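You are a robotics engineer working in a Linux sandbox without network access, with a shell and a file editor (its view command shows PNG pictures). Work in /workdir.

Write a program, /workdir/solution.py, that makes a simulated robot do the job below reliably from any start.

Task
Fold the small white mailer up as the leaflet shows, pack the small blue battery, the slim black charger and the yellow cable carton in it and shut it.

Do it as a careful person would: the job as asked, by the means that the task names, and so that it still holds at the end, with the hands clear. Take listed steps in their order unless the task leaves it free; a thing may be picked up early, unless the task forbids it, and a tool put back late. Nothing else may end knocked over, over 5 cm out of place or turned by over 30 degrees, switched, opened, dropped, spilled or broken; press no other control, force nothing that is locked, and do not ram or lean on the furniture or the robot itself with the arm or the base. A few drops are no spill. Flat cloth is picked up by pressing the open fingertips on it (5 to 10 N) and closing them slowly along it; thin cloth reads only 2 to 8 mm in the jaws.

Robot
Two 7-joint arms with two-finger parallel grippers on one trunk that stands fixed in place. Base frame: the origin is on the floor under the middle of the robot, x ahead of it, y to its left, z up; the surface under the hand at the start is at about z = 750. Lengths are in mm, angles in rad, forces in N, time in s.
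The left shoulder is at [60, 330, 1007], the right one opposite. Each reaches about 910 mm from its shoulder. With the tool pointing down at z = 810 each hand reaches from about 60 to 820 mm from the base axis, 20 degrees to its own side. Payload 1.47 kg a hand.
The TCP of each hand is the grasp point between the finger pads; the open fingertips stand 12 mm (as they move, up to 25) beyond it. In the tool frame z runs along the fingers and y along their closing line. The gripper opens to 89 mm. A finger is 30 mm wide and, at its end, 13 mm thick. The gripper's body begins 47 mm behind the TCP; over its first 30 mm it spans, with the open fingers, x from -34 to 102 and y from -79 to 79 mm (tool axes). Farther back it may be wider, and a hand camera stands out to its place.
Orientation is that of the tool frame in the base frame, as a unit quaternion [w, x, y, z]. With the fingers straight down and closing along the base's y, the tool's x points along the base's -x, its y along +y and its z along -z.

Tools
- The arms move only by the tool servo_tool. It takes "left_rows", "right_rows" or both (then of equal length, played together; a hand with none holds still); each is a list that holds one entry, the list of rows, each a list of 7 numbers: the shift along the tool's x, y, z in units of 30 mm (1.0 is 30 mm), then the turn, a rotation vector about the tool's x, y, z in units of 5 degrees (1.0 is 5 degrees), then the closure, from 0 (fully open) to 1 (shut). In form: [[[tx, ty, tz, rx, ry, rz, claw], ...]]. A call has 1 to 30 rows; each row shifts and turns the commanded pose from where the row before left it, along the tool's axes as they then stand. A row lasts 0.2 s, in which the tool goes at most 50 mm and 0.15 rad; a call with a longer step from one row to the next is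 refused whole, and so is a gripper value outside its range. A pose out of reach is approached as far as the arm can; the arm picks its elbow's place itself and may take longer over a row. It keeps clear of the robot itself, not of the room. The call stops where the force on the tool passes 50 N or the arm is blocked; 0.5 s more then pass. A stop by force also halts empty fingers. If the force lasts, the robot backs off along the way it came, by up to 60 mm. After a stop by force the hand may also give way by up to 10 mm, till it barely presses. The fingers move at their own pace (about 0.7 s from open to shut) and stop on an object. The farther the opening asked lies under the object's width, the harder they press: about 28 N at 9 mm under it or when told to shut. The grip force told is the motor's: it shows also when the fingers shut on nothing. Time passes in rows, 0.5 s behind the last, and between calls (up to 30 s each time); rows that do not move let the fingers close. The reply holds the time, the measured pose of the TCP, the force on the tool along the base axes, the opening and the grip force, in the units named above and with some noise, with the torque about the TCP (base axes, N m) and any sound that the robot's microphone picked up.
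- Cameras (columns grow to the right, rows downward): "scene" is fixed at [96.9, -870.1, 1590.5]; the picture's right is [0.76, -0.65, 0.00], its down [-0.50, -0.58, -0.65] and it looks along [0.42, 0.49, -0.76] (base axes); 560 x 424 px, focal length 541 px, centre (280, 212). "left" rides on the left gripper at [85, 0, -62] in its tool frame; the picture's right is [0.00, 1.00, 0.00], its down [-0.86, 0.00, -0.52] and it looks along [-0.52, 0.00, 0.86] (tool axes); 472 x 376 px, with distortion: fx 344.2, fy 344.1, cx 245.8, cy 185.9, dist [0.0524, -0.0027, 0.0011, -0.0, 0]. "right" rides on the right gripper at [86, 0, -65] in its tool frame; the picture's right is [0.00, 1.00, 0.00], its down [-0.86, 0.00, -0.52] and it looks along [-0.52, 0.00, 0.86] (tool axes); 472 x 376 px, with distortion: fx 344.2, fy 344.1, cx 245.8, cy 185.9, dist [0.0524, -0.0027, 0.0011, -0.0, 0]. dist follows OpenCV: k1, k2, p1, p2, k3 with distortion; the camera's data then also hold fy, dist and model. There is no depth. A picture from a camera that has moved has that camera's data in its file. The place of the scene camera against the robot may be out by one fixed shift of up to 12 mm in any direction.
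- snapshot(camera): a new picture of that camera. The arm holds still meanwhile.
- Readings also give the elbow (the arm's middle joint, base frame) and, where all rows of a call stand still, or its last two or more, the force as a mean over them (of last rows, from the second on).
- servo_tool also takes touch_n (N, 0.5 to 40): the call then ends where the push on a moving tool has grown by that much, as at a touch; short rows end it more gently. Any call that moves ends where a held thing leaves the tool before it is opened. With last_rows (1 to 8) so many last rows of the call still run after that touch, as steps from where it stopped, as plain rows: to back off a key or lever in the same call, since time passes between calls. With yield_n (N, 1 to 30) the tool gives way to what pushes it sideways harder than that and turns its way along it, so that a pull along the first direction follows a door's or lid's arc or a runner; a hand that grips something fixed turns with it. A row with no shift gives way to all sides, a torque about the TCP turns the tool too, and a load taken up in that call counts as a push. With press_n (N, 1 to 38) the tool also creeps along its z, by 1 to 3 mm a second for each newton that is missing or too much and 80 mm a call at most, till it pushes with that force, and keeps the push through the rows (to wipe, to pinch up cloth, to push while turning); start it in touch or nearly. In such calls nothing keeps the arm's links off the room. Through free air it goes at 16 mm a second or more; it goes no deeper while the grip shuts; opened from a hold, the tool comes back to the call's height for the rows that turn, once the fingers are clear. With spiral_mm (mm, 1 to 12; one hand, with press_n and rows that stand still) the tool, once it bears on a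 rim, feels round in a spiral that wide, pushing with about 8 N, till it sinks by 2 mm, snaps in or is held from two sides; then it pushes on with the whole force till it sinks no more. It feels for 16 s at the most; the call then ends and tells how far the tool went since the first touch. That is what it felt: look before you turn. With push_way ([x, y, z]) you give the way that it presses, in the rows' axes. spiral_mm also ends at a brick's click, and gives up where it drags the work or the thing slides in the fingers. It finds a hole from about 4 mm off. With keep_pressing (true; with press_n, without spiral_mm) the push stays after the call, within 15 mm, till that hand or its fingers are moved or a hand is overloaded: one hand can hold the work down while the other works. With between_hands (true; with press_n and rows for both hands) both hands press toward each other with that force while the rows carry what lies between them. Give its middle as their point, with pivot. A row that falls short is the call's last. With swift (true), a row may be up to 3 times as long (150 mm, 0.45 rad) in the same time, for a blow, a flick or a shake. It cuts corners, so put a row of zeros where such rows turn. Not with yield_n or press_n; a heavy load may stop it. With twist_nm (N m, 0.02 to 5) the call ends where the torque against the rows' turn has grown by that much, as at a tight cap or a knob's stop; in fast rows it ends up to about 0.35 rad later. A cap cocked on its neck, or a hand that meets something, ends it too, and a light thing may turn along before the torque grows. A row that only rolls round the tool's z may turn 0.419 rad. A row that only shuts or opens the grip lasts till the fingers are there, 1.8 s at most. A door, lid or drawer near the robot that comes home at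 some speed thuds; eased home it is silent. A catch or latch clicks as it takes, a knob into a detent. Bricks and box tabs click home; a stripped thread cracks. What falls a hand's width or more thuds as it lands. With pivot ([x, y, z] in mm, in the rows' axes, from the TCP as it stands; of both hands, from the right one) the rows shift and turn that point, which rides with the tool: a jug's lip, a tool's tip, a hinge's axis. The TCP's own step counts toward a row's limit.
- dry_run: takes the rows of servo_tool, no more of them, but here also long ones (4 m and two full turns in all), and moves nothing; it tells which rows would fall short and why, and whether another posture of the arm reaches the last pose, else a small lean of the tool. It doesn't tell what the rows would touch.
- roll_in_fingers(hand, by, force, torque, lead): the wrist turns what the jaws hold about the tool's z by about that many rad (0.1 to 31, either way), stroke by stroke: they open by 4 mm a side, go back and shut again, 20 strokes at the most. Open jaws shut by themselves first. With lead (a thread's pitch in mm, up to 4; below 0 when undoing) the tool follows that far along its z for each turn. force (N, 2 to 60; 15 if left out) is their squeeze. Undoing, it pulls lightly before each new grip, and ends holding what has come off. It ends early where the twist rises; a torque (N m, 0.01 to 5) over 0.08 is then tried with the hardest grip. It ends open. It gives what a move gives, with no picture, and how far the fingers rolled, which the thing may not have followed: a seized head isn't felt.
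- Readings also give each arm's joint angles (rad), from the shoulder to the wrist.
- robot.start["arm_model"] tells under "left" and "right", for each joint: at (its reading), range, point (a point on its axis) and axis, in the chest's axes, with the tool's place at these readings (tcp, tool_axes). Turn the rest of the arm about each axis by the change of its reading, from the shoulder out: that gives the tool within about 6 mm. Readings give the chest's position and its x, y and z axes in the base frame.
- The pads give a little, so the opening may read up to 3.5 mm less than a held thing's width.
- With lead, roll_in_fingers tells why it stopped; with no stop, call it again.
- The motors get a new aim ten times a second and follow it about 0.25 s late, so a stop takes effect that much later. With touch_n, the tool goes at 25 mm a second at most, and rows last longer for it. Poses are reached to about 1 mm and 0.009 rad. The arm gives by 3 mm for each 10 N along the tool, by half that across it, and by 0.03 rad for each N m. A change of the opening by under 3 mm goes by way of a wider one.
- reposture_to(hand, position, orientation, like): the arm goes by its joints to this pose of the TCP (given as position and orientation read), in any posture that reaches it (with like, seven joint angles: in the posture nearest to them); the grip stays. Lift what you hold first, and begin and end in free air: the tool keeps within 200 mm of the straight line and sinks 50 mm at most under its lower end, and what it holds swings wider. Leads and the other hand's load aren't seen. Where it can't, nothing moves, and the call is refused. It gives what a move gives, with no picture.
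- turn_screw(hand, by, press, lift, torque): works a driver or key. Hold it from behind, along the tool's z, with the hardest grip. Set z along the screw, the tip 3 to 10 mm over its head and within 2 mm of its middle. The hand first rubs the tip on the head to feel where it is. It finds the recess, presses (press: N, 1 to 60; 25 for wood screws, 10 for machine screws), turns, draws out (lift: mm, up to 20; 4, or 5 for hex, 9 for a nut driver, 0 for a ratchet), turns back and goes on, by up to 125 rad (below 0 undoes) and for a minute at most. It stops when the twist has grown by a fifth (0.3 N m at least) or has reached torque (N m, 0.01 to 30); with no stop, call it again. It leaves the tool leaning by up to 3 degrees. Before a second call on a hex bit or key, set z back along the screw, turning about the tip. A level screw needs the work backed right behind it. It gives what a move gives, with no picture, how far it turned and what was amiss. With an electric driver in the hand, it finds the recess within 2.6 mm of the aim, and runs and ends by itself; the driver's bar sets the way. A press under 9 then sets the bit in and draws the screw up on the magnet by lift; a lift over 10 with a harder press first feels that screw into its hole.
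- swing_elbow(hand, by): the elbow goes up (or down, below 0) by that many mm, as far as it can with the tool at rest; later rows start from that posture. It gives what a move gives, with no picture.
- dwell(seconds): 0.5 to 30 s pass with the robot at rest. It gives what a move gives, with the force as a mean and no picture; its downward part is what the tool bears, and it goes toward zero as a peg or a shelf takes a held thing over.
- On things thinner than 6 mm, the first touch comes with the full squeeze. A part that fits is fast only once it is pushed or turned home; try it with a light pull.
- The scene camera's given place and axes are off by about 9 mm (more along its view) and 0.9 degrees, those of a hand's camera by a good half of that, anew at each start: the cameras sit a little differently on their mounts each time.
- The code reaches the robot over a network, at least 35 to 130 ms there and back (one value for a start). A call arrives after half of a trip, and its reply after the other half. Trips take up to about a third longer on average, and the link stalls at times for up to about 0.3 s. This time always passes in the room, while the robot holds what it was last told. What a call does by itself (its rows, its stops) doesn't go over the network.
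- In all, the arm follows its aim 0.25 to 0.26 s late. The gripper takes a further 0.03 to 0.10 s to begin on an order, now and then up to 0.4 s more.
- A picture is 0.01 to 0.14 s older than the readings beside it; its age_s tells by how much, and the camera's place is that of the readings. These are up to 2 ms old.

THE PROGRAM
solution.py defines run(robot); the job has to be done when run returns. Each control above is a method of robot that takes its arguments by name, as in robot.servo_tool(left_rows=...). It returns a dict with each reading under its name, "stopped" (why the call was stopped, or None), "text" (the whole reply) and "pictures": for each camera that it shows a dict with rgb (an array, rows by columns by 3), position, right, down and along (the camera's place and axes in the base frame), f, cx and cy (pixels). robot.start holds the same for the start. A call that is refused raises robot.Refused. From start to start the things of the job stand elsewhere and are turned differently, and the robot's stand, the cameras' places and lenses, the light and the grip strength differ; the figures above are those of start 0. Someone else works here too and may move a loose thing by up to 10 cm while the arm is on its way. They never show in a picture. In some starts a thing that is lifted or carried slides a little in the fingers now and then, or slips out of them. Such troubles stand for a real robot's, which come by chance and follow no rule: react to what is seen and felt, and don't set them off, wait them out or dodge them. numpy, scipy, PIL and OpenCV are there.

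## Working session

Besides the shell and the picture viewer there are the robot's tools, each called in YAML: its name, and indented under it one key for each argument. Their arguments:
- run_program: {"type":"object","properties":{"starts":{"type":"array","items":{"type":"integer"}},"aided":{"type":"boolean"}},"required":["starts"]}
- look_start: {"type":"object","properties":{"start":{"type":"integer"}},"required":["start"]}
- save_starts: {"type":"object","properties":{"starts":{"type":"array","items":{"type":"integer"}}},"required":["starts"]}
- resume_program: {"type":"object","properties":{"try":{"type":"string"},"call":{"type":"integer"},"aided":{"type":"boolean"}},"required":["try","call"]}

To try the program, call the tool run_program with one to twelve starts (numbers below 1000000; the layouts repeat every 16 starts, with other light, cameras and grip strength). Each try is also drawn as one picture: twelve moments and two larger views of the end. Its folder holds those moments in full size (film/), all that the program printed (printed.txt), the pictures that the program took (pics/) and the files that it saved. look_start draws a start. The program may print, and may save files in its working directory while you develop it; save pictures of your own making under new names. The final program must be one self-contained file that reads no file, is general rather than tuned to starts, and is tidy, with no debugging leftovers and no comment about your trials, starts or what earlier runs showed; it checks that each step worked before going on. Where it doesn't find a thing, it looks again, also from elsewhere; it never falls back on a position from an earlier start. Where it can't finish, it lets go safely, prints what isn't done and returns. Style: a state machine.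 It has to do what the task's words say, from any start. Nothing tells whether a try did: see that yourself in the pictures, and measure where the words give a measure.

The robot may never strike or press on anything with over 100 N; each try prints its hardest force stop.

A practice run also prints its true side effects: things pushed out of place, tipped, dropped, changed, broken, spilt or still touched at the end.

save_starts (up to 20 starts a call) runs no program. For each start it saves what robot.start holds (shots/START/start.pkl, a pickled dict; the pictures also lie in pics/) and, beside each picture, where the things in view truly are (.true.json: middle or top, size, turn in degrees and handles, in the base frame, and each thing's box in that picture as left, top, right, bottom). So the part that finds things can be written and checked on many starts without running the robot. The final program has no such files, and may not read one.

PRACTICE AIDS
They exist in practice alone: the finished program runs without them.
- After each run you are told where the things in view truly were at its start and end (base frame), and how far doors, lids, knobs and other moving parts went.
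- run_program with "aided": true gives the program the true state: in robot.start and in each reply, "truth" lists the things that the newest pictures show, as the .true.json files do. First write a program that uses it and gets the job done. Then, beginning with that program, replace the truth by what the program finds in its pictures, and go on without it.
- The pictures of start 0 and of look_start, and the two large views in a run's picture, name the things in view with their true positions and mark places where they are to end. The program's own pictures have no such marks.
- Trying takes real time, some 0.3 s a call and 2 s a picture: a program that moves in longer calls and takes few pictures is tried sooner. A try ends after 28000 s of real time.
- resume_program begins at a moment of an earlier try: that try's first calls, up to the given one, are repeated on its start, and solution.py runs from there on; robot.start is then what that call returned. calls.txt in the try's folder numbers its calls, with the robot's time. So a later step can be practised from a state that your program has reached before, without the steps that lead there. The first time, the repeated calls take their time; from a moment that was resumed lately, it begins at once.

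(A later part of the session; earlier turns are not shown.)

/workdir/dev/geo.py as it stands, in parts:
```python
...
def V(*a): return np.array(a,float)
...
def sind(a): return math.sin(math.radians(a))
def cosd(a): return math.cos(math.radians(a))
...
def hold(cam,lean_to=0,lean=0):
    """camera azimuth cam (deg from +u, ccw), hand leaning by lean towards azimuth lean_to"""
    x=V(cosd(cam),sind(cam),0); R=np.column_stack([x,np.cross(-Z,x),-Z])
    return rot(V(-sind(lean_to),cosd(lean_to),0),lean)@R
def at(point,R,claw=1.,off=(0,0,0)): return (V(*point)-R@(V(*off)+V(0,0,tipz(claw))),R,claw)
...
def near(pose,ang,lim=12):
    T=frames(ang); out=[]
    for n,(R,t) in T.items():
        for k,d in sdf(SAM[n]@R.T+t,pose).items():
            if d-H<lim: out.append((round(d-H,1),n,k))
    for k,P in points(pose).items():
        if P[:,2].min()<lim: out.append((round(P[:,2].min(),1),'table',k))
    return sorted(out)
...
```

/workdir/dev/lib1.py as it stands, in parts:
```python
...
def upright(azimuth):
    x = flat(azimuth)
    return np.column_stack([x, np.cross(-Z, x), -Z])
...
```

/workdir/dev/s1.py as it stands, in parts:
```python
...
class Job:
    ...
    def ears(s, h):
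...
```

```bash
cd /workdir; cat dev/geo.py; cat dev/mock.py; cat dev/last.sh dev/build.sh dev/mont.py; cat dev/vis.py
```

```text
import numpy as np, cv2, pickle, math
from scipy.spatial.transform import Rotation as Rot
X,Y,Z=np.eye(3)
def V(*a): return np.array(a,float)
def unit(v): v=np.asarray(v,float); return v/np.linalg.norm(v)
def rot(axis,deg): return Rot.from_rotvec(unit(axis)*math.radians(deg)).as_matrix()
def sind(a): return math.sin(math.radians(a))
def cosd(a): return math.cos(math.radians(a))
def tipz(claw): return float(np.interp(claw,[0,.125,.25,.375,.5,.625,.75,.875,1],[12.1,16.4,19.6,22.0,23.8,24.9,25.4,25.2,24.4]))
def hold(cam,lean_to=0,lean=0):
    """camera azimuth cam (deg from +u, ccw), hand leaning by lean towards azimuth lean_to"""
    x=V(cosd(cam),sind(cam),0); R=np.column_stack([x,np.cross(-Z,x),-Z])
    return rot(V(-sind(lean_to),cosd(lean_to),0),lean)@R
def at(point,R,claw=1.,off=(0,0,0)): return (V(*point)-R@(V(*off)+V(0,0,tipz(claw))),R,claw)
H=1.4
def panels():
    P={}
    P['base']=(None,None,None,[(-88.2,-51.6),(88.2,-51.6),(88.2,51.6),(-88.2,51.6)])
    P['fw']=('base',(0,-51.6),-X,[(-84.7,-51.6),(84.7,-51.6),(84.7,-114.4),(10.5,-114.4),(7,-106.5),(0,-104),(-7,-106.5),(-10.5,-114.4),(-84.7,-114.4)])
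    P['bw']=('base',(0,51.6),X,[(-84.7,51.6),(84.7,51.6),(84.7,114.4),(-84.7,114.4)])
    P['l']=('bw',(0,114.4),X,[(-77.3,114.4),(77.3,114.4),(77.3,214),(-77.3,214)])
    P['tf']=('l',(0,214),X,[(-72,214),(72,214),(72,250),(69,260),(62,266.5),(52,269),(-52,269),(-62,266.5),(-69,260),(-72,250)])
    for s,n in((1,'r'),(-1,'l')):
        m=lambda pts:[(s*a,b) for a,b in pts]
        P[n+'ow']=('base',(s*88.2,0),-s*Y,m([(88.2,-52),(151.3,-52),(151.3,52),(88.2,52)]))
        P[n+'wt']=(n+'ow',(s*151.3,0),-s*Y,m([(151.3,-48.5),(158.1,-48.5),(158.1,48.5),(151.3,48.5)]))
        P[n+'iw']=(n+'wt',(s*158.1,0),-s*Y,m([(158.1,-48.2),(217.7,-45.3),(217.7,-9),(221,-9),(221,9),(217.7,9),(217.7,45.3),(158.1,48.2)]))
        ear=[(84.7,54.3),(130,54.3),(132.5,57),(132.5,95.5),(107.5,110.3),(84.7,111.3)]
        P[n+'fe']=('fw',(s*84.7,0),-s*Y,m([(a,-b) for a,b in ear]))
        P[n+'be']=('bw',(s*84.7,0),-s*Y,m(ear))
        P[n+'lw']=('l',(s*77.3,0),-s*Y,m([(77.3,116.5),(88,118),(100,124),(112,134),(122,146),(130.5,159),(130.5,186.5),(77.3,205)]))
    return P
PAN=panels()
def frames(ang):
    T={}
    for n,(par,piv,ax,_) in PAN.items():
        if par is None: T[n]=(np.eye(3),np.zeros(3)); continue
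        R0,t0=T[par]; R=rot(ax,ang.get(n,0)); c=V(*piv,H)
        T[n]=(R0@R,R0@(c-R@c)+t0)
    return T
def _samples(poly,d=4):
    p=np.array(poly,float); out=[]
    for a,b in zip(p,np.roll(p,-1,0)):
        n=max(1,int(np.linalg.norm(b-a)/2.5)); out+= [a+(b-a)*k/n for k in range(n)]
    for x in np.arange(p[:,0].min(),p[:,0].max(),d):
        for y in np.arange(p[:,1].min(),p[:,1].max(),d):
            if cv2.pointPolygonTest(p.astype('f4'),(x,y),False)>0: out.append((x,y))
    o=np.array(out); return np.c_[o,np.full(len(o),H)]
SAM={n:_samples(v[3]) for n,v in PAN.items()}
def boxes(claw):
    w=44.45*(1-claw); t=tipz(claw); B=[]
    def add(n,lo,hi,R=np.eye(3),o=np.zeros(3)):
        lo,hi=np.minimum(lo,hi),np.maximum(lo,hi); B.append((n,o+R@(lo+hi)/2,R,(hi-lo)/2))
    for s in(1,-1):
        add('pad%+d'%s,V(-15,s*w,t-42),V(15,s*(w+8.3),t))
        add('back%+d'%s,V(-8,s*w,t-44),V(8,s*(w+13),t-8))
        add('link',V(-9,s*(w+2),t-72),V(9,s*(w+19),t-40))
        add('heel',V(-7,-8,-30),V(7,8,6),rot(X,s*38),V(0,s*(w+11),t-44))
        add('knuckle',V(-8,s*52,-92),V(8,s*80,-45))
    add('body',V(-34,-52,-150),V(34,52,-47))
    add('xbox',V(-56,-20,-135),V(-34,20,-80))
    C=np.column_stack([[0.856,0,0.517],[0,1,0],[-0.517,0,0.856]])
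    add('cam',V(-16,-16,-30),V(16,16,2),C,V(85,0,-63))
    add('arm',V(-6,-8,-45),V(6,8,45),rot(Y,48),V(65,0,-112))
    add('wrist',V(-45,-45,-290),V(45,45,-150))
    return B
def sdf(P,pose):
    p,R,claw=pose[:3]; L=(P-p)@R; out={}
    for n,c,S,h in boxes(claw):
        q=np.abs((L-c)@S)-h; d=np.linalg.norm(np.maximum(q,0),axis=1)+np.minimum(q.max(1),0)
        out[n]=min(out.get(n,1e9),d.min())
    return out
_g=np.array([(a,b,c) for a in np.linspace(-1,1,7) for b in np.linspace(-1,1,7) for c in np.linspace(-1,1,7) if max(abs(a),abs(b),abs(c))>.99])
def points(pose):
    p,R,claw=pose[:3]; return {n+str(i):(c+(_g*h)@S.T)@R.T+p for i,(n,c,S,h) in enumerate(boxes(claw))}
def handhand(a,b): return min(min(sdf(np.vstack(list(points(a).values())),b).values()),min(sdf(np.vstack(list(points(b).values())),a).values()))
def near(pose,ang,lim=12):
    T=frames(ang); out=[]
    for n,(R,t) in T.items():
        for k,d in sdf(SAM[n]@R.T+t,pose).items():
            if d-H<lim: out.append((round(d-H,1),n,k))
    for k,P in points(pose).items():
        if P[:,2].min()<lim: out.append((round(P[:,2].min(),1),'table',k))
    return sorted(out)
def show(out): return ' '.join(f'{n}/{k}:{d:.0f}' for d,n,k in out)
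# ---- arm
AM=pickle.load(open('/workdir/shots/0/start.pkl','rb'))['arm_model']
def fk(h,q):
    m=AM[h]; R=np.eye(3); t=np.zeros(3); ax=[];pt=[]
    for i in range(7):
        a,c=V(*m['axis'][i]),V(*m['point'][i]); ax.append(R@a); pt.append(R@c+t+V(0,0,1007))
        S=Rot.from_rotvec(unit(a)*(q[i]-m['at'][i])).as_matrix(); t=t+R@(c-S@c); R=R@S
    return R@V(*m['tcp'])+t+V(0,0,1007),R@np.array(m['tool_axes']).T,np.array(ax),np.array(pt)
def ik(h,p,R,q0,it=80,free7=True):
    q=np.array(q0,float); rg=np.array(AM[h]['range'])
    for _ in range(it):
        a,S,ax,pt=fk(h,q); e=np.r_[(p-a)/300,Rot.from_matrix(R@S.T).as_rotvec()]
        J=np.r_[np.cross(ax,a-pt).T/300,ax.T]; Ji=J.T@np.linalg.inv(J@J.T+1e-3*np.eye(6))
        g=np.zeros(7); g[2]=-0.2*q[2]
        d=Ji@e+(np.eye(7)-np.linalg.pinv(J)@J)@g; q+=d*min(1,0.3/max(abs(d).max(),1e-9))
        q[:6]=np.clip(q[:6],rg[:6,0],rg[:6,1])
    a,S,_,_=fk(h,q); q[6]=(q[6]+np.pi)%(2*np.pi)-np.pi
    return q,np.linalg.norm(p-a)+300*np.linalg.norm(Rot.from_matrix(R@S.T).as_rotvec())
Q0=[0.5,0,0,2.0,0,1.2,0]
def reach(h,pose,xb=450,yb=30,yaw=-90):
    F=rot(Z,yaw); return ik(h,V(xb,yb,750)+F@pose[0],F@pose[1],Q0)
def draw(ang,poses,az=-60,el=25,size=420,sc=1.1,c0=(0,0,90)):
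    d=V(cosd(el)*cosd(az),cosd(el)*sind(az),sind(el)); r=unit(np.cross(Z,d)); up=np.cross(d,r)
    im=np.full((size,size,3),(150,120,70),np.uint8); zb=np.full((size,size),-1e9); yy,xx=np.mgrid[:size,:size]
    def face(P,col):
        P=P-V(*c0); q=np.c_[size/2+sc*P@r,size/2-sc*P@up]; z=P@d
        A=np.c_[q,np.ones(len(q))]; k,_,rk,_=np.linalg.lstsq(A,z,rcond=None)
        m=np.zeros((size,size),'u1'); cv2.fillPoly(m,[np.round(q).astype('i4')],1); cv2.polylines(m,[np.round(q).astype('i4')],True,2)
        zz=np.clip(k[0]*xx+k[1]*yy+k[2],z.min(),z.max()); v=(m>0)&(zz>zb-0.3); zb[v]=zz[v]
        im[v&(m==1)]=col; im[v&(m==2)]=np.array(col)*0.5
    for n,(R,t) in frames(ang).items():
        P=np.c_[np.array(PAN[n][3]),np.full(len(PAN[n][3]),H)]@R.T+t; face(P,np.full(3,190+60*abs(R[:,2]@unit((.3,-.5,.8)))))
    for j,pose in enumerate(poses):
        p,R,claw=pose[:3]
        for n,c,S,h in boxes(claw):
            for a in range(3):
                for s in(1,-1):
                    P=np.array([np.roll([s,i,k],a) for i,k in((-1,-1),(-1,1),(1,1),(1,-1))])*h
                    face((P@S.T+c)@R.T+p,np.array([(90,120,220),(220,100,90)][j%2])*(0.6+0.13*a))
    return im
def save(n,ims,cols=4):
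    ims=list(ims); ims+=[ims[0]*0]*(-len(ims)%cols)
    cv2.imwrite('/workdir/pics/'+n+'.png',np.vstack([np.hstack(ims[i:i+cols]) for i in range(0,len(ims),cols)])[:,:,::-1])
"""kinematic replay of solution.py: clearances per call. usage: mock.py [start] [first call shown]"""
import sys,os,pickle,importlib.util; sys.path.insert(0,'/workdir/dev')
import numpy as np, geo
from geo import *
os.makedirs('/tmp/mock',exist_ok=True); os.chdir('/tmp/mock')
sp=importlib.util.spec_from_file_location('sol','/workdir/solution.py'); sol=importlib.util.module_from_spec(sp); sp.loader.exec_module(sol)
HS=('left','right')
class Fake:
    mock=True
    class Refused(Exception): pass
    def __init__(s,n):
        s.start=pickle.load(open(f'/workdir/shots/{n}/start.pkl','rb')); s.rec=[]; s.t=0
        s.start['truth']=[dict(name='small white mailer',centre=[484,35,751],yaw=-90,tilt=0)]
        s.P={h:(V(*s.start[h+'_position']),Rot.from_quat(np.roll(s.start[h+'_orientation'],-1)).as_matrix(),0.) for h in HS}
        s.q={h:np.array(s.start[h+'_joint angles']) for h in HS}; s.arm={h:sol.Arm(s.start['arm_model'][h],s.start['chest position']) for h in HS}
    def reply(s):
        r=dict(text='',stopped=None,clock=round(s.t,1),pictures={})
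        for h in HS:
            p,R,c=s.P[h]; r.update({h+'_position':p,h+'_orientation':np.roll(Rot.from_matrix(R).as_quat(),1),h+'_width':88.9*(1-c),h+'_ft_force':[0,0,0],h+'_torque':[0,0,0],h+'_gripper_force':0,h+'_joint angles':s.q[h],h+'_elbow':s.arm[h].elbow(s.q[h])})
        return r
    def snapshot(s,camera): return s.reply()
    def swing_elbow(s,hand,by):
        a=s.arm[hand]; q=s.q[hand]; s.t+=1.3
        for i in range(200):
            at,S,ax,pt=a.forward(q); J=np.r_[np.cross(ax,at-pt).T/300,ax.T]; nl=np.linalg.svd(J)[2][-1]*.02
            q1=max((q+nl,q-nl),key=lambda x:a.elbow(x)[2]); q1=a.follow(q1,*s.P[hand][:2])
            if a.elbow(q1)[2]<=a.elbow(q)[2]: break
            q=q1
        s.q[hand]=q; return s.reply()
    def dwell(s,seconds): return s.reply()
    def servo_tool(s,left_rows=None,right_rows=None,**kw):
        b=sol.BOT; rows=dict(left=left_rows,right=right_rows); n=len((left_rows or right_rows)[0]); seq=[]
        for i in range(n):
            info={}; hit=False
            for h in HS:
                if not rows[h]: continue
                w=rows[h][0][i]; p,R,c=s.P[h]
                lim=3 if kw.get('swift') else 1
                assert 30*np.linalg.norm(w[:3])<=50*lim and np.radians(5*np.linalg.norm(w[3:6]))<=.15*lim,('row too long',w)
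                s.P[h]=(p+R@V(*w[:3])*30,R@Rot.from_rotvec(np.radians(V(*w[3:6])*5)).as_matrix(),w[6])
                q=s.arm[h].follow(s.q[h],*s.P[h][:2]); e=np.linalg.norm(s.arm[h].forward(q)[0]-s.P[h][0]); s.q[h]=q; info[h]=(q.copy(),e)
                if 'touch_n' in kw: hit|=bool(near(b.loc(*s.P[h][:2])+(w[6],),b.card,0))
            seq.append((dict(s.P),info))
            if hit: break
        s.t+=.2*len(seq)+.6
        s.rec.append(dict(seq=seq,o=b.o.copy(),F=b.F.copy(),card=dict(b.card),tag=b.tag,t=s.t)); return s.reply()
def report(f,first=0,lim=5):
    for k,c in enumerate(f.rec):
        if k+1<first: continue
        nx=f.rec[min(k+1,len(f.rec)-1)]; hh=999; worst={}; j7={}; err=0; n=len(c['seq']); j4=9; lim_=set(); ey=0
        for i,(P,info) in enumerate(c['seq']):
            t=(i+1)/n; ang={a:c['card'].get(a,0)*(1-t)+nx['card'].get(a,0)*t for a in {*c['card'],*nx['card']}}
            L={h:(c['F'].T@(P[h][0]-c['o']),c['F'].T@P[h][1],P[h][2]) for h in HS}
            if np.linalg.norm(L['left'][0]-L['right'][0])<330: hh=min(hh,handhand(L['left'],L['right']))
            for h in HS:
                if h not in info and ang==c['card']: continue
                for d,a,g in near(L[h],ang,lim):
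                    key=h[0]+':'+a+'/'+g.rstrip('0123456789+-'); worst[key]=min(worst.get(key,99),d)
            for h,(q,e) in info.items():
                j7[h[0]]=max(j7.get(h[0],0),round(np.degrees(q[6])),key=abs); err=max(err,e); j4=min(j4,q[3]); rg=f.arm[h].m['range']; lim_.update({h[0]+str(i+1) for i in range(6) if not rg[i,0]+.1<q[i]<rg[i,1]-.1}); ey=max(ey,f.arm[h].elbow(q)[1])
        print(k+1,c['tag'],'t%.0f'%c['t'],'hh%.0f'%hh if hh<60 else '',*['%sj7=%d'%x for x in j7.items() if abs(x[1])>140],'REACH%.0f'%err if err>2 else '','LIM%s'%lim_ if lim_ else '','EY%.0f'%ey if ey>410 else '','j4=%.1f'%j4 if j4<.7 else '',*['%s%.0f'%x for x in sorted(worst.items(),key=lambda x:x[1])[:6]])
def pics(f,calls,az=-60,el=25):
    ims=[]
    for k in calls:
        c=f.rec[k-1]; P=c['seq'][-1][0]; nx=f.rec[min(k,len(f.rec)-1)]
        ims.append(draw(nx['card'],[(c['F'].T@(P[h][0]-c['o']),c['F'].T@P[h][1],P[h][2]) for h in HS],az,el)); cv2.putText(ims[-1],str(k),(5,20),0,.7,(255,255,0),2)
    save('a',ims,min(4,len(ims)))
if __name__=='__main__':
    f=Fake(8); sol.run(f); report(f,int(sys.argv[1]) if len(sys.argv)>1 else 0)
    if len(sys.argv)>2: pics(f,eval(sys.argv[2]),*map(float,sys.argv[3:]))
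#!/bin/bash
cd /workdir; date +%T; for d in $(ls -d runs/* | tail -${1:-1}); do echo $d; cut -c1-${2:-230} $d/log.txt; done
#!/bin/bash
cd /workdir/dev; cat "$@" > /workdir/solution.py; python3 -m py_compile /workdir/solution.py
import sys,cv2,numpy as np
# usage: mont.py out cols scale files...  (suffix @r rotates 180)
out,cols,sc=sys.argv[1],int(sys.argv[2]),float(sys.argv[3])
ims=[]
for f in sys.argv[4:]:
    r=f.endswith('@r'); f=f[:-2] if r else f
    im=cv2.imread(f)
    if r: im=im[::-1,::-1].copy()
    im=cv2.resize(im,None,fx=sc,fy=sc,interpolation=cv2.INTER_CUBIC if sc>1 else cv2.INTER_AREA)
    cv2.putText(im,f.split('/')[-1][:-4],(4,14),0,0.5,(0,255,255),1); ims.append(im)
H=max(i.shape[0] for i in ims); W=max(i.shape[1] for i in ims)
rows=(len(ims)+cols-1)//cols
M=np.zeros((rows*H,cols*W,3),np.uint8)
for k,i in enumerate(ims): M[k//cols*H:k//cols*H+i.shape[0],k%cols*W:k%cols*W+i.shape[1]]=i
cv2.imwrite('/workdir/pics/'+out+'.png',M)
import json,cv2,numpy as np,glob
def load(path):
    c=json.load(open(path[:-4]+'.json')); c={k:(np.array(v,float) if isinstance(v,list) else v) for k,v in c.items()}
    c['rgb']=cv2.imread(path)[:,:,::-1].copy(); return c
def project(c,P):
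    P=np.asarray(P,float); d=P-c['position']; z=d@c['along']; x=d@c['right']/z; y=d@c['down']/z
    if 'dist' in c:
        k1,k2,p1,p2,k3=c['dist']; r2=x*x+y*y; g=1+k1*r2+k2*r2*r2+k3*r2**3
        x,y=x*g+2*p1*x*y+p2*(r2+2*x*x),y*g+p1*(r2+2*y*y)+2*p2*x*y
    return np.stack([c['cx']+c['f']*x,c['cy']+c.get('fy',c['f'])*y],-1),z
def ortho(c,o,u,v,ur,vr,s):
    U,V=np.meshgrid(np.arange(ur[0],ur[1],1/s),np.arange(vr[1],vr[0],-1/s))
    P=np.asarray(o,float)+U[...,None]*np.asarray(u)+V[...,None]*np.asarray(v)
    q,z=project(c,P); q[z<1]=-10
    return cv2.remap(c['rgb'],q[...,0].astype('f4'),q[...,1].astype('f4'),cv2.INTER_CUBIC)
def grid(im,ur,vr,s,step=20):
    im=im.copy()
    for a in range(int(np.ceil(ur[0]/step))*step,ur[1],step):
        x=int((a-ur[0])*s); cv2.putText(im,str(a),(x-8,10),0,0.35,(255,255,0),1)
        for b in range(int(np.ceil(vr[0]/step))*step,vr[1],step):
            y=int((vr[1]-b)*s); im[max(y-1,0):y+1,max(x-1,0):x+1]=(255,0,0); cv2.putText(im,str(b),(0,y+3),0,0.35,(255,255,0),1)
    return im
def save(n,im): cv2.imwrite('/workdir/pics/'+n+'.png',im[:,:,::-1])
```

View /workdir/start0/pics/000_scene.png

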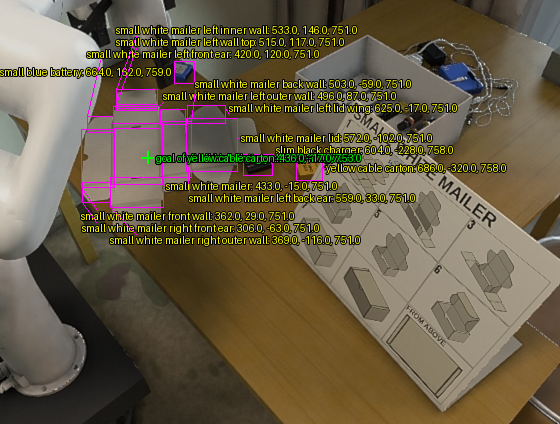

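```bash
cd /workdir; tail -75 runs/045_start8/log.txt | cut -c1-260; ls runs/045_start8 runs/045_start8/film; cat runs/045_start8/printed.txt | head -30
```

```text
[3] touch t=60.8 l: (-157.0 -0.9 9.2) F(-0.4 -0.5 1.7) w0.0 fw=90 low=-1 rfe=-11 lfe=-11 bw=18 M=[1. 1. 3.] y-90 t0
[6] released t=65.8 l: (-157.2 -0.9 8.4) F(-3.1 -2.1 29.5) w0.0 r: (52.8 -59.9 91.2) F(-0.1 -0.2 0.0) w41.6 lwt=-1 liw=1 lfe=-11 fw=80 rfe=-11 bw=18 M=[1. 1. 2.] y-90 t0
[8] behind t=70.6 l: (-157.1 -0.8 8.4) F(-2.8 -1.6 28.5) w0.0 r: (-10.2 288.3 55.4) F(-0.3 0.5 0.0) w0.1 lwt=-1 liw=1 lfe=-11 fw=80 bw=18 M=[1. 1. 2.] y-90 t0
[9] 118 t=75.4 l: (-156.9 -1.3 8.3) F(-2.7 -3.2 29.2) w0.0 r: (-8.9 -20.6 168.5) F(0.3 0.5 0.5) w0.1 tf=3 lwt=-1 liw=1 lfe=-11 l=9 fw=80 bw=111 M=[ 1. -4.  2.] y-92 t0
[10] 132 t=77.2 l: (-156.9 -1.3 8.3) F(-1.7 -2.7 30.0) w0.0 r: (-9.4 30.2 40.0) F(-0.3 1.5 2.3) w0.1 lwt=-1 liw=1 bw=132 l=1 lfe=-11 fw=80 M=[ 1. -4.  1.] y-92 t0
[11] down 141 t=78.4 l: (-156.9 -1.3 8.3) F(-1.5 -2.5 29.6) w0.0 r: (-9.1 26.7 37.0) F(0.6 6.1 3.6) w0.1 lwt=-1 liw=1 bw=137 l=1 lbe=-2 lfe=-11 fw=80 rbe=-2 M=[ 1. -4.  2.] y-92 t0
[12] down 144 t=79.6 l: (-156.8 -1.3 8.3) F(-2.5 -2.4 28.8) w0.0 r: (-9.4 24.2 35.3) F(0.5 4.5 7.5) w0.1 lwt=-1 liw=1 bw=140 l=1 lbe=-6 lfe=-11 fw=80 rbe=-6 M=[ 1. -5.  1.] y-92 t0
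[13] down 148 t=80.8 l: (-156.8 -1.3 8.3) F(-1.8 -2.4 29.1) w0.0 r: (-9.5 22.4 33.1) F(2.7 4.7 13.3) w0.1 lwt=-1 liw=1 bw=143 l=1 lbe=-12 lfe=-11 fw=80 rbe=-12 M=[ 1. -5.  1.] y-92 t0
[14] down 150 t=82.0 l: (-156.8 -1.3 8.3) F(-2.2 -2.2 28.8) w0.0 r: (-9.8 21.3 31.2) F(2.7 2.9 15.8) w0.1 lwt=-1 bw=145 liw=1 l=1 lbe=-18 lfe=-11 fw=80 rbe=-18 M=[ 1. -5.  1.] y-92 t0
[15] down 152 t=83.2 l: (-156.8 -1.3 8.3) F(-2.1 -2.2 28.9) w0.0 r: (-9.6 20.2 29.4) F(3.2 3.0 18.8) w0.1 lwt=-1 bw=148 liw=1 l=1 lbe=-24 fw=80 lfe=-11 rbe=-24 M=[ 1. -5.  1.] y-92 t0
[16] down 155 t=84.4 l: (-156.8 -1.3 8.3) F(-3.2 -1.7 29.2) w0.0 r: (-9.9 19.7 27.3) F(5.9 2.0 23.8) w0.1 lwt=-1 bw=150 liw=1 l=1 lbe=-30 fw=80 lfe=-11 rbe=-30 M=[ 1. -5.  1.] y-92 t0
[17] down 157 t=85.6 l: (-156.8 -1.3 8.3) F(-2.4 -2.3 28.5) w0.0 r: (-10.6 19.5 25.2) F(7.1 1.7 28.6) w0.1 lwt=-1 bw=152 liw=1 lbe=-39 fw=75 lfe=-11 rbe=-39 M=[ 1. -5.  1.] y-92 t0
[19] rest t=89.9 l: (-156.7 -1.4 8.3) F(-2.2 -3.1 29.1) w0.0 r: (-11.0 142.4 227.4) F(1.0 -0.0 -1.2) w0.1 lwt=-1 liw=1 lfe=-11 lbe=-16 tf=1 l=2 bw=87 fw=74 M=[ 1. -5.  2.] y-92 t0
[21] pinched t=94.6 l: (-156.7 -0.8 8.3) F(-1.7 -1.7 29.1) w0.0 r: (51.1 -52.8 8.9) F(2.6 -3.7 3.8) w3.5 lwt=-1 liw=1 fw=90 rfe=-11 lfe=-11 lbe=-16 bw=87 rbe=-16 M=[ 1. -1.  1.] y-91 t0
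[22] clamped t=96.0 l: (-156.7 0.4 8.3) F(-1.7 -1.9 28.0) w0.0 r: (51.1 -51.6 8.8) F(0.3 -2.8 18.1) w3.5 lwt=-1 liw=1 fw=90 rfe=-11 lfe=-11 lbe=-16 bw=87 rbe=-16 M=[1. 0. 1.] y-91 t0
[25] shifted t=100.7 l: (-251.7 -6.2 59.4) F(0.3 -1.2 0.5) w0.0 r: (50.0 -52.0 9.9) F(0.1 0.9 -0.3) w2.7 fw=90 rfe=-11 liw=1 bw=83 rbe=-16 lwt=-1 l=1 lfe=-11 M=[-1. -1.  2.] y-90 t0
[27] clamped t=102.7 l: (-251.3 -5.1 59.5) F(-0.4 0.0 1.1) w0.0 r: (51.1 -51.6 8.6) F(-0.7 -0.6 13.0) w2.7 fw=90 rfe=-11 liw=1 bw=83 rbe=-16 lwt=-1 l=1 lfe=-11 M=[ 0. -1.  1.] y-90 t0
   swing left [  70.  394. 1297.]
   ELBOW [59.2, 448.8, 1278.9]
   swing left [  46.  337. 1305.]
[32] behind t=109.9 l: (-118.2 -84.6 25.3) F(0.2 0.7 -0.5) w0.0 r: (51.3 -51.7 8.3) F(0.6 1.7 13.1) w2.7 lfe=-11 fw=89 rfe=-11 lwt=-1 liw=1 bw=83 rbe=-16 M=[ 0. -1.  2.] y-90 t0
[33] ear 48 t=111.5 l: (-119.7 -34.5 25.4) F(-1.3 -1.3 -0.5) w0.0 r: (51.2 -51.5 8.2) F(0.4 0.7 14.4) w2.7 lfe=45 lwt=-1 fw=89 rfe=-11 liw=1 lbe=-16 bw=83 rbe=-16 M=[0. 0. 2.] y-90 t0
[34] ear 96 t=113.1 l: (-92.4 -16.1 27.6) F(-0.9 -0.1 0.3) w0.0 r: (51.2 -51.5 8.2) F(0.8 1.3 13.3) w2.7 lfe=90 fw=89 rfe=-11 lwt=-1 lbe=-16 liw=1 bw=83 rbe=-16 M=[0. 0. 1.] y-90 t0
[35] ear 152 t=114.7 l: (-61.8 -26.4 27.2) F(-2.2 1.5 -0.6) w0.0 r: (51.3 -51.7 8.1) F(-0.2 0.8 12.5) w2.7 lfe=151 fw=89 rfe=-11 lwt=-1 lbe=-16 liw=1 bw=83 rbe=-16 M=[ 0. -1.  2.] y-90 t0
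[36] rest t=116.5 l: (-144.4 -20.6 25.6) F(-0.5 0.6 0.6) w0.0 r: (51.3 -51.7 8.1) F(0.8 1.1 14.2) w2.7 lwt=-1 liw=1 fw=89 rfe=-11 lfe=76 lbe=-16 bw=83 rbe=-16 M=[ 0. -1.  2.] y-90 t0
[38] behind t=118.5 l: (-118.4 84.6 26.8) F(0.3 -0.2 -0.5) w0.0 r: (50.8 -51.9 8.1) F(1.4 0.2 14.1) w2.7 lbe=-16 fw=89 rfe=-11 lwt=-1 liw=1 bw=83 rbe=-16 lfe=76 M=[ 0. -1.  2.] y-90 t0
[39] ear 48 t=120.1 l: (-114.6 33.8 29.4) F(-1.8 -0.2 -0.5) w0.0 r: (50.8 -52.0 8.1) F(0.2 0.1 12.5) w3.2 lbe=42 fw=90 rfe=-11 lwt=-1 liw=1 lfe=76 bw=91 rbe=-16 M=[ 0. -1.  2.] y-90 t1
[40] ear 96 t=121.7 l: (-88.2 17.8 27.7) F(-1.4 0.8 -0.4) w0.0 r: (50.9 -52.1 8.0) F(0.1 0.1 13.5) w3.2 lbe=99 lfe=76 fw=89 rfe=-11 liw=1 bw=93 rbe=-16 M=[ 0. -1.  2.] y-90 t0
[41] ear 152 t=123.3 l: (-64.4 25.6 30.2) F(-7.6 0.0 3.3) w0.0 r: (51.8 -51.3 8.0) F(1.0 1.7 13.9) w3.2 lbe=141 lfe=76 fw=89 rfe=-11 llw=2 bw=88 liw=1 l=1 M=[3. 2. 1.] y-92 t0
[42] rest t=125.2 l: (-144.8 19.4 28.9) F(-0.2 0.4 -0.8) w0.0 r: (51.7 -51.9 7.9) F(2.5 1.5 13.9) w3.2 liw=1 fw=89 rfe=-11 lbe=71 lfe=76 llw=1 bw=83 rbe=-16 M=[1. 0. 2.] y-90 t0
[44] tilted t=129.6 l: (-248.0 -6.5 17.8) F(-0.9 0.6 0.2) w0.0 r: (53.9 -51.6 13.8) F(0.4 0.4 0.2) w2.8 fw=89 rfe=-11 liw=1 row=5 bw=82 rbe=-16 lfe=76 M=[ 2. -1. 11.] y-90 t6
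[45] under t=130.7 l: (-213.3 -7.5 8.2) F(-9.5 1.3 0.8) w0.0 r: (58.3 -52.9 11.1) F(8.7 -1.2 0.1) w2.8 liw=1 fw=90 rfe=-11 row=5 low=2 bw=82 rbe=-16 lfe=76 M=[ 7. -2.  9.] y-90 t5
[46] lifted t=132.4 l: (-194.9 -9.4 38.3) F(-1.1 -0.6 -0.7) w0.0 r: (53.6 -49.9 10.0) F(0.4 0.1 2.4) w2.8 liw=10 fw=89 rfe=-11 lwt=11 row=1 low=20 bw=82 lfe=77 rbe=-16 lbe=71 llw=1 M=[3. 1. 3.] y-90 t1
[49] raised t=136.6 l: (-95.5 -9.8 93.4) F(-0.8 -0.9 0.4) w0.0 r: (51.1 -51.7 7.6) F(-1.3 1.4 13.3) w2.8 liw=5 lwt=13 fw=89 rfe=-11 low=85 lfe=89 row=1 llw=1 lbe=88 bw=75 rbe=-16 M=[0. 0. 2.] y-90 t0
[50] bent t=138.0 l: (-68.8 -8.0 85.5) F(-2.7 -0.5 1.8) w0.0 r: (51.2 -51.8 7.6) F(-1.6 2.1 12.6) w2.8 liw=14 lwt=38 fw=89 rfe=-11 low=90 lfe=90 lbe=91 row=1 llw=1 bw=75 l=1 M=[0. 0. 2.] y-90 t0
[51] bent t=139.2 l: (-61.1 -7.5 73.8) F(-3.9 -0.2 8.5) w0.0 r: (51.3 -51.8 7.6) F(-0.6 2.7 13.4) w2.8 lwt=65 liw=31 fw=89 rfe=-11 low=90 lfe=90 lbe=95 row=1 llw=1 l=1 bw=76 M=[0. 0. 1.] y-90 t0
[52] back t=141.9 l: (-104.6 -4.7 63.0) F(-17.5 -10.8 40.5) w0.0 r: (51.6 -52.2 7.6) F(1.7 2.1 13.0) w3.2 lwt=135 liw=-39 low=56 fw=89 rfe=-11 lfe=86 lbe=78 row=1 llw=1 bw=76 rbe=-16 M=[2. 0. 1.] y-91 t0
[53] opened t=143.7 l: (-76.1 -7.0 74.2) F(-1.5 -0.3 2.7) w59.3 r: (51.7 -52.5 7.4) F(1.5 1.1 11.3) w2.8 lwt=97 liw=-12 fw=89 rfe=-11 low=71 lfe=88 lbe=83 row=1 llw=1 bw=75 rbe=-16 M=[ 2. -1.  1.] y-90 t0
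[54] over t=145.1 l: (-69.3 -6.1 70.5) F(-1.8 0.6 3.5) w52.1 r: (51.7 -52.5 7.3) F(0.8 1.6 14.4) w2.8 liw=-12 lwt=96 fw=89 rfe=-11 low=78 lfe=88 lbe=88 row=1 llw=1 bw=75 l=1 M=[ 2. -1.  1.] y-90 t0
[55] over t=147.0 l: (-63.3 -6.1 60.3) F(2.3 -1.1 11.1) w45.6 r: (51.8 -52.5 7.1) F(0.8 0.6 11.4) w2.8 lwt=66 liw=39 fw=89 rfe=-11 low=86 lfe=89 lbe=106 row=1 llw=1 bw=76 l=1 M=[ 1. -1.  1.] y-90 t0
[56] over t=149.2 l: (-65.8 -4.3 35.4) F(6.6 1.6 11.1) w35.2 r: (51.6 -52.6 6.9) F(0.2 1.3 13.0) w2.8 liw=79 lwt=67 low=88 lfe=89 fw=89 rfe=-11 lbe=89 row=1 bw=76 llw=1 l=1 M=[ 1. -1.  1.] y-90 t0
[57] squeezed t=150.4 l: (-69.1 -4.9 34.4) F(11.1 0.9 11.0) w34.3 r: (50.3 -52.8 6.8) F(-3.8 0.9 10.6) w2.8 liw=84 lwt=67 low=88 lfe=89 fw=89 rfe=-11 lbe=89 row=1 bw=76 llw=1 l=1 M=[-1. -2.  1.] y-90 t0
[58] squeezed t=151.7 l: (-72.0 -5.5 34.8) F(13.0 -0.2 10.2) w34.3 r: (49.3 -53.2 6.7) F(-4.9 1.3 8.1) w3.0 lwt=66 liw=87 low=88 lfe=89 fw=89 rfe=-11 lbe=89 row=1 bw=77 llw=1 l=1 M=[-1. -2.  1.] y-90 t0
[59] squeezed t=153.1 l: (-72.5 -5.4 34.6) F(12.4 -1.3 11.7) w34.3 r: (49.0 -53.3 6.7) F(-6.0 1.3 7.5) w2.7 lwt=66 liw=88 low=88 lfe=89 lbe=89 fw=89 rfe=-11 row=1 bw=77 llw=1 l=1 M=[-2. -2.  1.] y-90 t0
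[60] opened t=159.5 l: (-80.3 -5.8 30.0) F(3.0 1.7 7.8) w41.2 r: (49.1 -53.6 5.9) F(-5.9 1.9 7.9) w3.3 lwt=65 liw=97 low=89 lfe=89 lbe=89 fw=89 rfe=-11 row=1 llw=1 bw=78 rbe=-16 M=[-2. -3.  1.] y-90 t0
[61] clear t=160.7 l: (-85.6 -7.8 111.0) F(-0.5 -0.9 -0.5) w36.7 r: (50.6 -53.9 5.9) F(-2.4 0.4 8.7) w2.7 fw=89 rfe=-11 liw=50 row=1 llw=1 lwt=60 lfe=86 lbe=76 low=49 bw=78 l=1 M=[ 0. -3.  2.] y-90 t0
runs/045_start8:
calls.txt
film
film.png
log.txt
pics
printed.txt
solution.py

runs/045_start8/film:
00_55s.png
01_61s.png
02_75s.png
03_81s.png
04_88s.png
05_101s.png
06_107s.png
07_120s.png
08_130s.png
09_137s.png
10_153s.png
11_161s.png
```

```bash
cd /workdir; ls runs/045_start8/pics runs/042_start8/pics; python3 dev/mont.py a 2 1.0 runs/045_start8/film/07_120s.png runs/045_start8/film/09_137s.png runs/045_start8/film/10_153s.png runs/045_start8/film/11_161s.png; python3 -c "
import cv2; print(cv2.imread('/workdir/pics/a.png').shape)"; grep -n "" runs/045_start8/calls.txt | sed -n '60,90p' | cut -c1-120
```

```text
runs/042_start8/pics:
130_left.json
130_left.png
132_left.json
132_left.png
134_left.json
134_left.png
136_left.json
136_left.png
143_left.json
143_left.png

runs/045_start8/pics:
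126_left.json
126_left.png
(800, 1280, 3)
60:60 94.6 s servo_tool
61:61 96.0 s servo_tool
62:62 97.3 s servo_tool
63:63 99.0 s servo_tool
64:64 100.7 s servo_tool
65:65 101.7 s servo_tool
66:66 102.7 s servo_tool
67:67 103.7 s swing_elbow
68:68 104.8 s servo_tool
69:69 106.5 s swing_elbow
70:70 108.9 s servo_tool
71:71 109.9 s servo_tool
72:72 111.5 s servo_tool
73:73 113.1 s servo_tool
74:74 114.7 s servo_tool
75:75 116.5 s servo_tool
76:76 117.5 s servo_tool
77:77 118.5 s servo_tool
78:78 120.1 s servo_tool
79:79 121.7 s servo_tool
80:80 123.3 s servo_tool
81:81 125.2 s servo_tool
82:82 126.2 s servo_tool
83:83 129.6 s servo_tool
84:84 130.7 s servo_tool
85:85 132.4 s servo_tool
86:86 133.4 s servo_tool
87:87 134.4 s servo_tool
88:88 136.6 s servo_tool
89:89 138.0 s servo_tool
90:90 139.2 s servo_tool
```

View /workdir/pics/a.png

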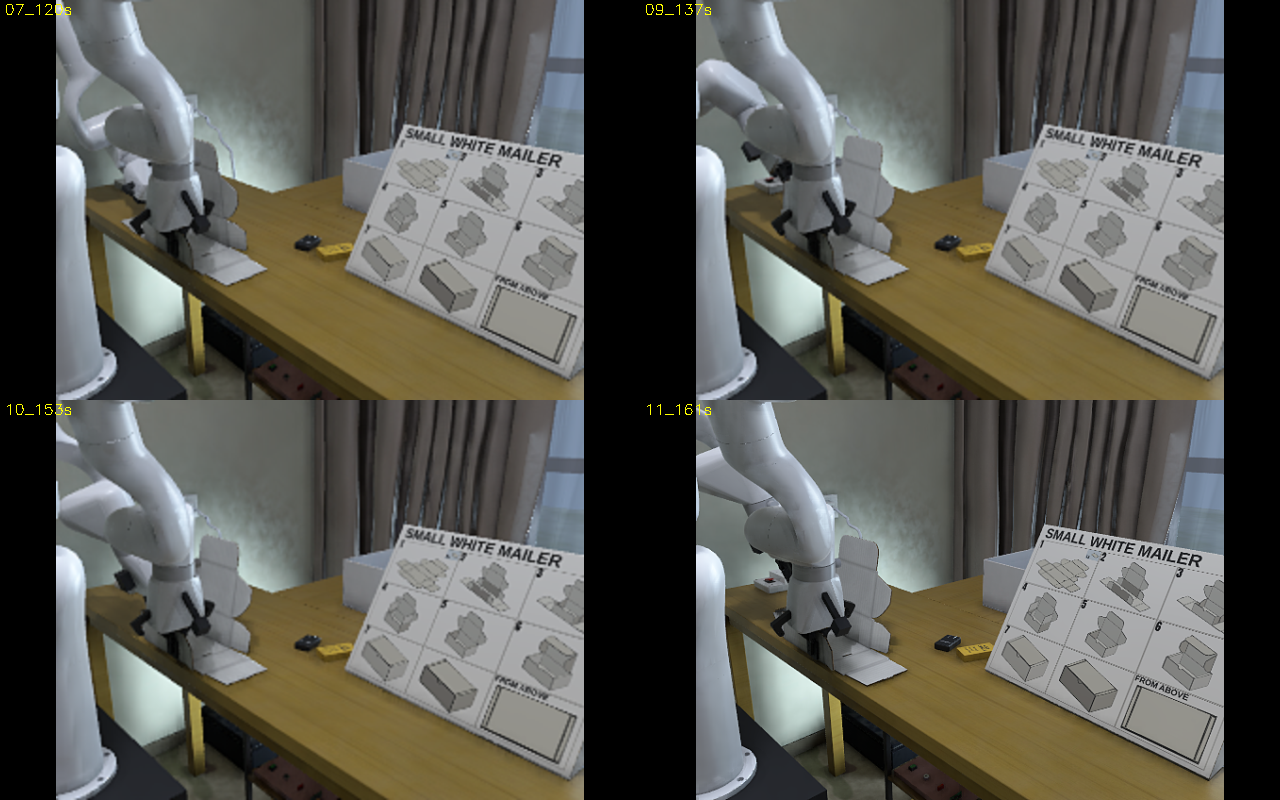

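```bash
cd /workdir
cat > /tmp/scan2.py <<'E'
import sys; sys.path.insert(0,'/workdir/dev')
from geo import *
import itertools
def flat(a): return V(cosd(a),sind(a),0)
res=[]
for az,lean,roll,z,r in itertools.product((-20,-10,0),(62,67,72),(-18,-9,0),(22,26,30),(30,38)):
    R=hold(180+az+roll,az,lean); worst=(99,)
    for a in (0,45,90,120,150):
        along=flat(-a); normal=flat(90-a); half=15*abs(R[:,0]@normal)+8.3*abs(R[:,1]@normal)
        pose=at(V(84.7,51.6,z)+r*along+(1.4+half)*normal,R)
        n=[x for x in near(pose,dict(fw=90,bw=92,rbe=a,rfe=76),15) if not (x[1]=='rbe' and x[2][:3] in('pad','bac'))]
        if n: worst=min(worst,n[0]+(a,))
    res.append((worst,az,lean,roll,z,r))
res.sort(key=lambda x:-x[0][0])
for x in res[:12]: print(x)
E
time python3 /tmp/scan2.py
```

```text
((np.float64(5.1), 'rfe', 'heel', 150), -10, 72, 0, 30, 30)
((np.float64(3.9), 'rfe', 'heel', 150), -10, 67, 0, 26, 30)
((np.float64(2.9), 'rfe', 'heel', 150), -10, 67, 0, 22, 30)
((np.float64(2.5), 'rlw', 'cam', 150), 0, 67, 0, 22, 30)
((np.float64(2.4), 'rlw', 'body', 150), -10, 67, 0, 30, 30)
((np.float64(2.2), 'riw', 'xbox', 90), -10, 72, 0, 26, 30)
((np.float64(2.2), 'riw', 'xbox', 120), 0, 72, 0, 26, 38)
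((np.float64(2.1), 'rlw', 'cam', 150), 0, 72, 0, 26, 30)
((np.float64(2.1), 'rlw', 'cam', 150), 0, 72, 0, 30, 30)
((np.float64(1.6), 'rlw', 'body', 150), 0, 67, 0, 26, 30)
((np.float64(1.2), 'rlw', 'body', 150), -10, 62, 0, 22, 30)
((np.float64(0.3), 'rlw', 'body', 150), 0, 72, 0, 30, 38)
real	0m35.375s
user	0m35.060s
sys	0m0.189s
```

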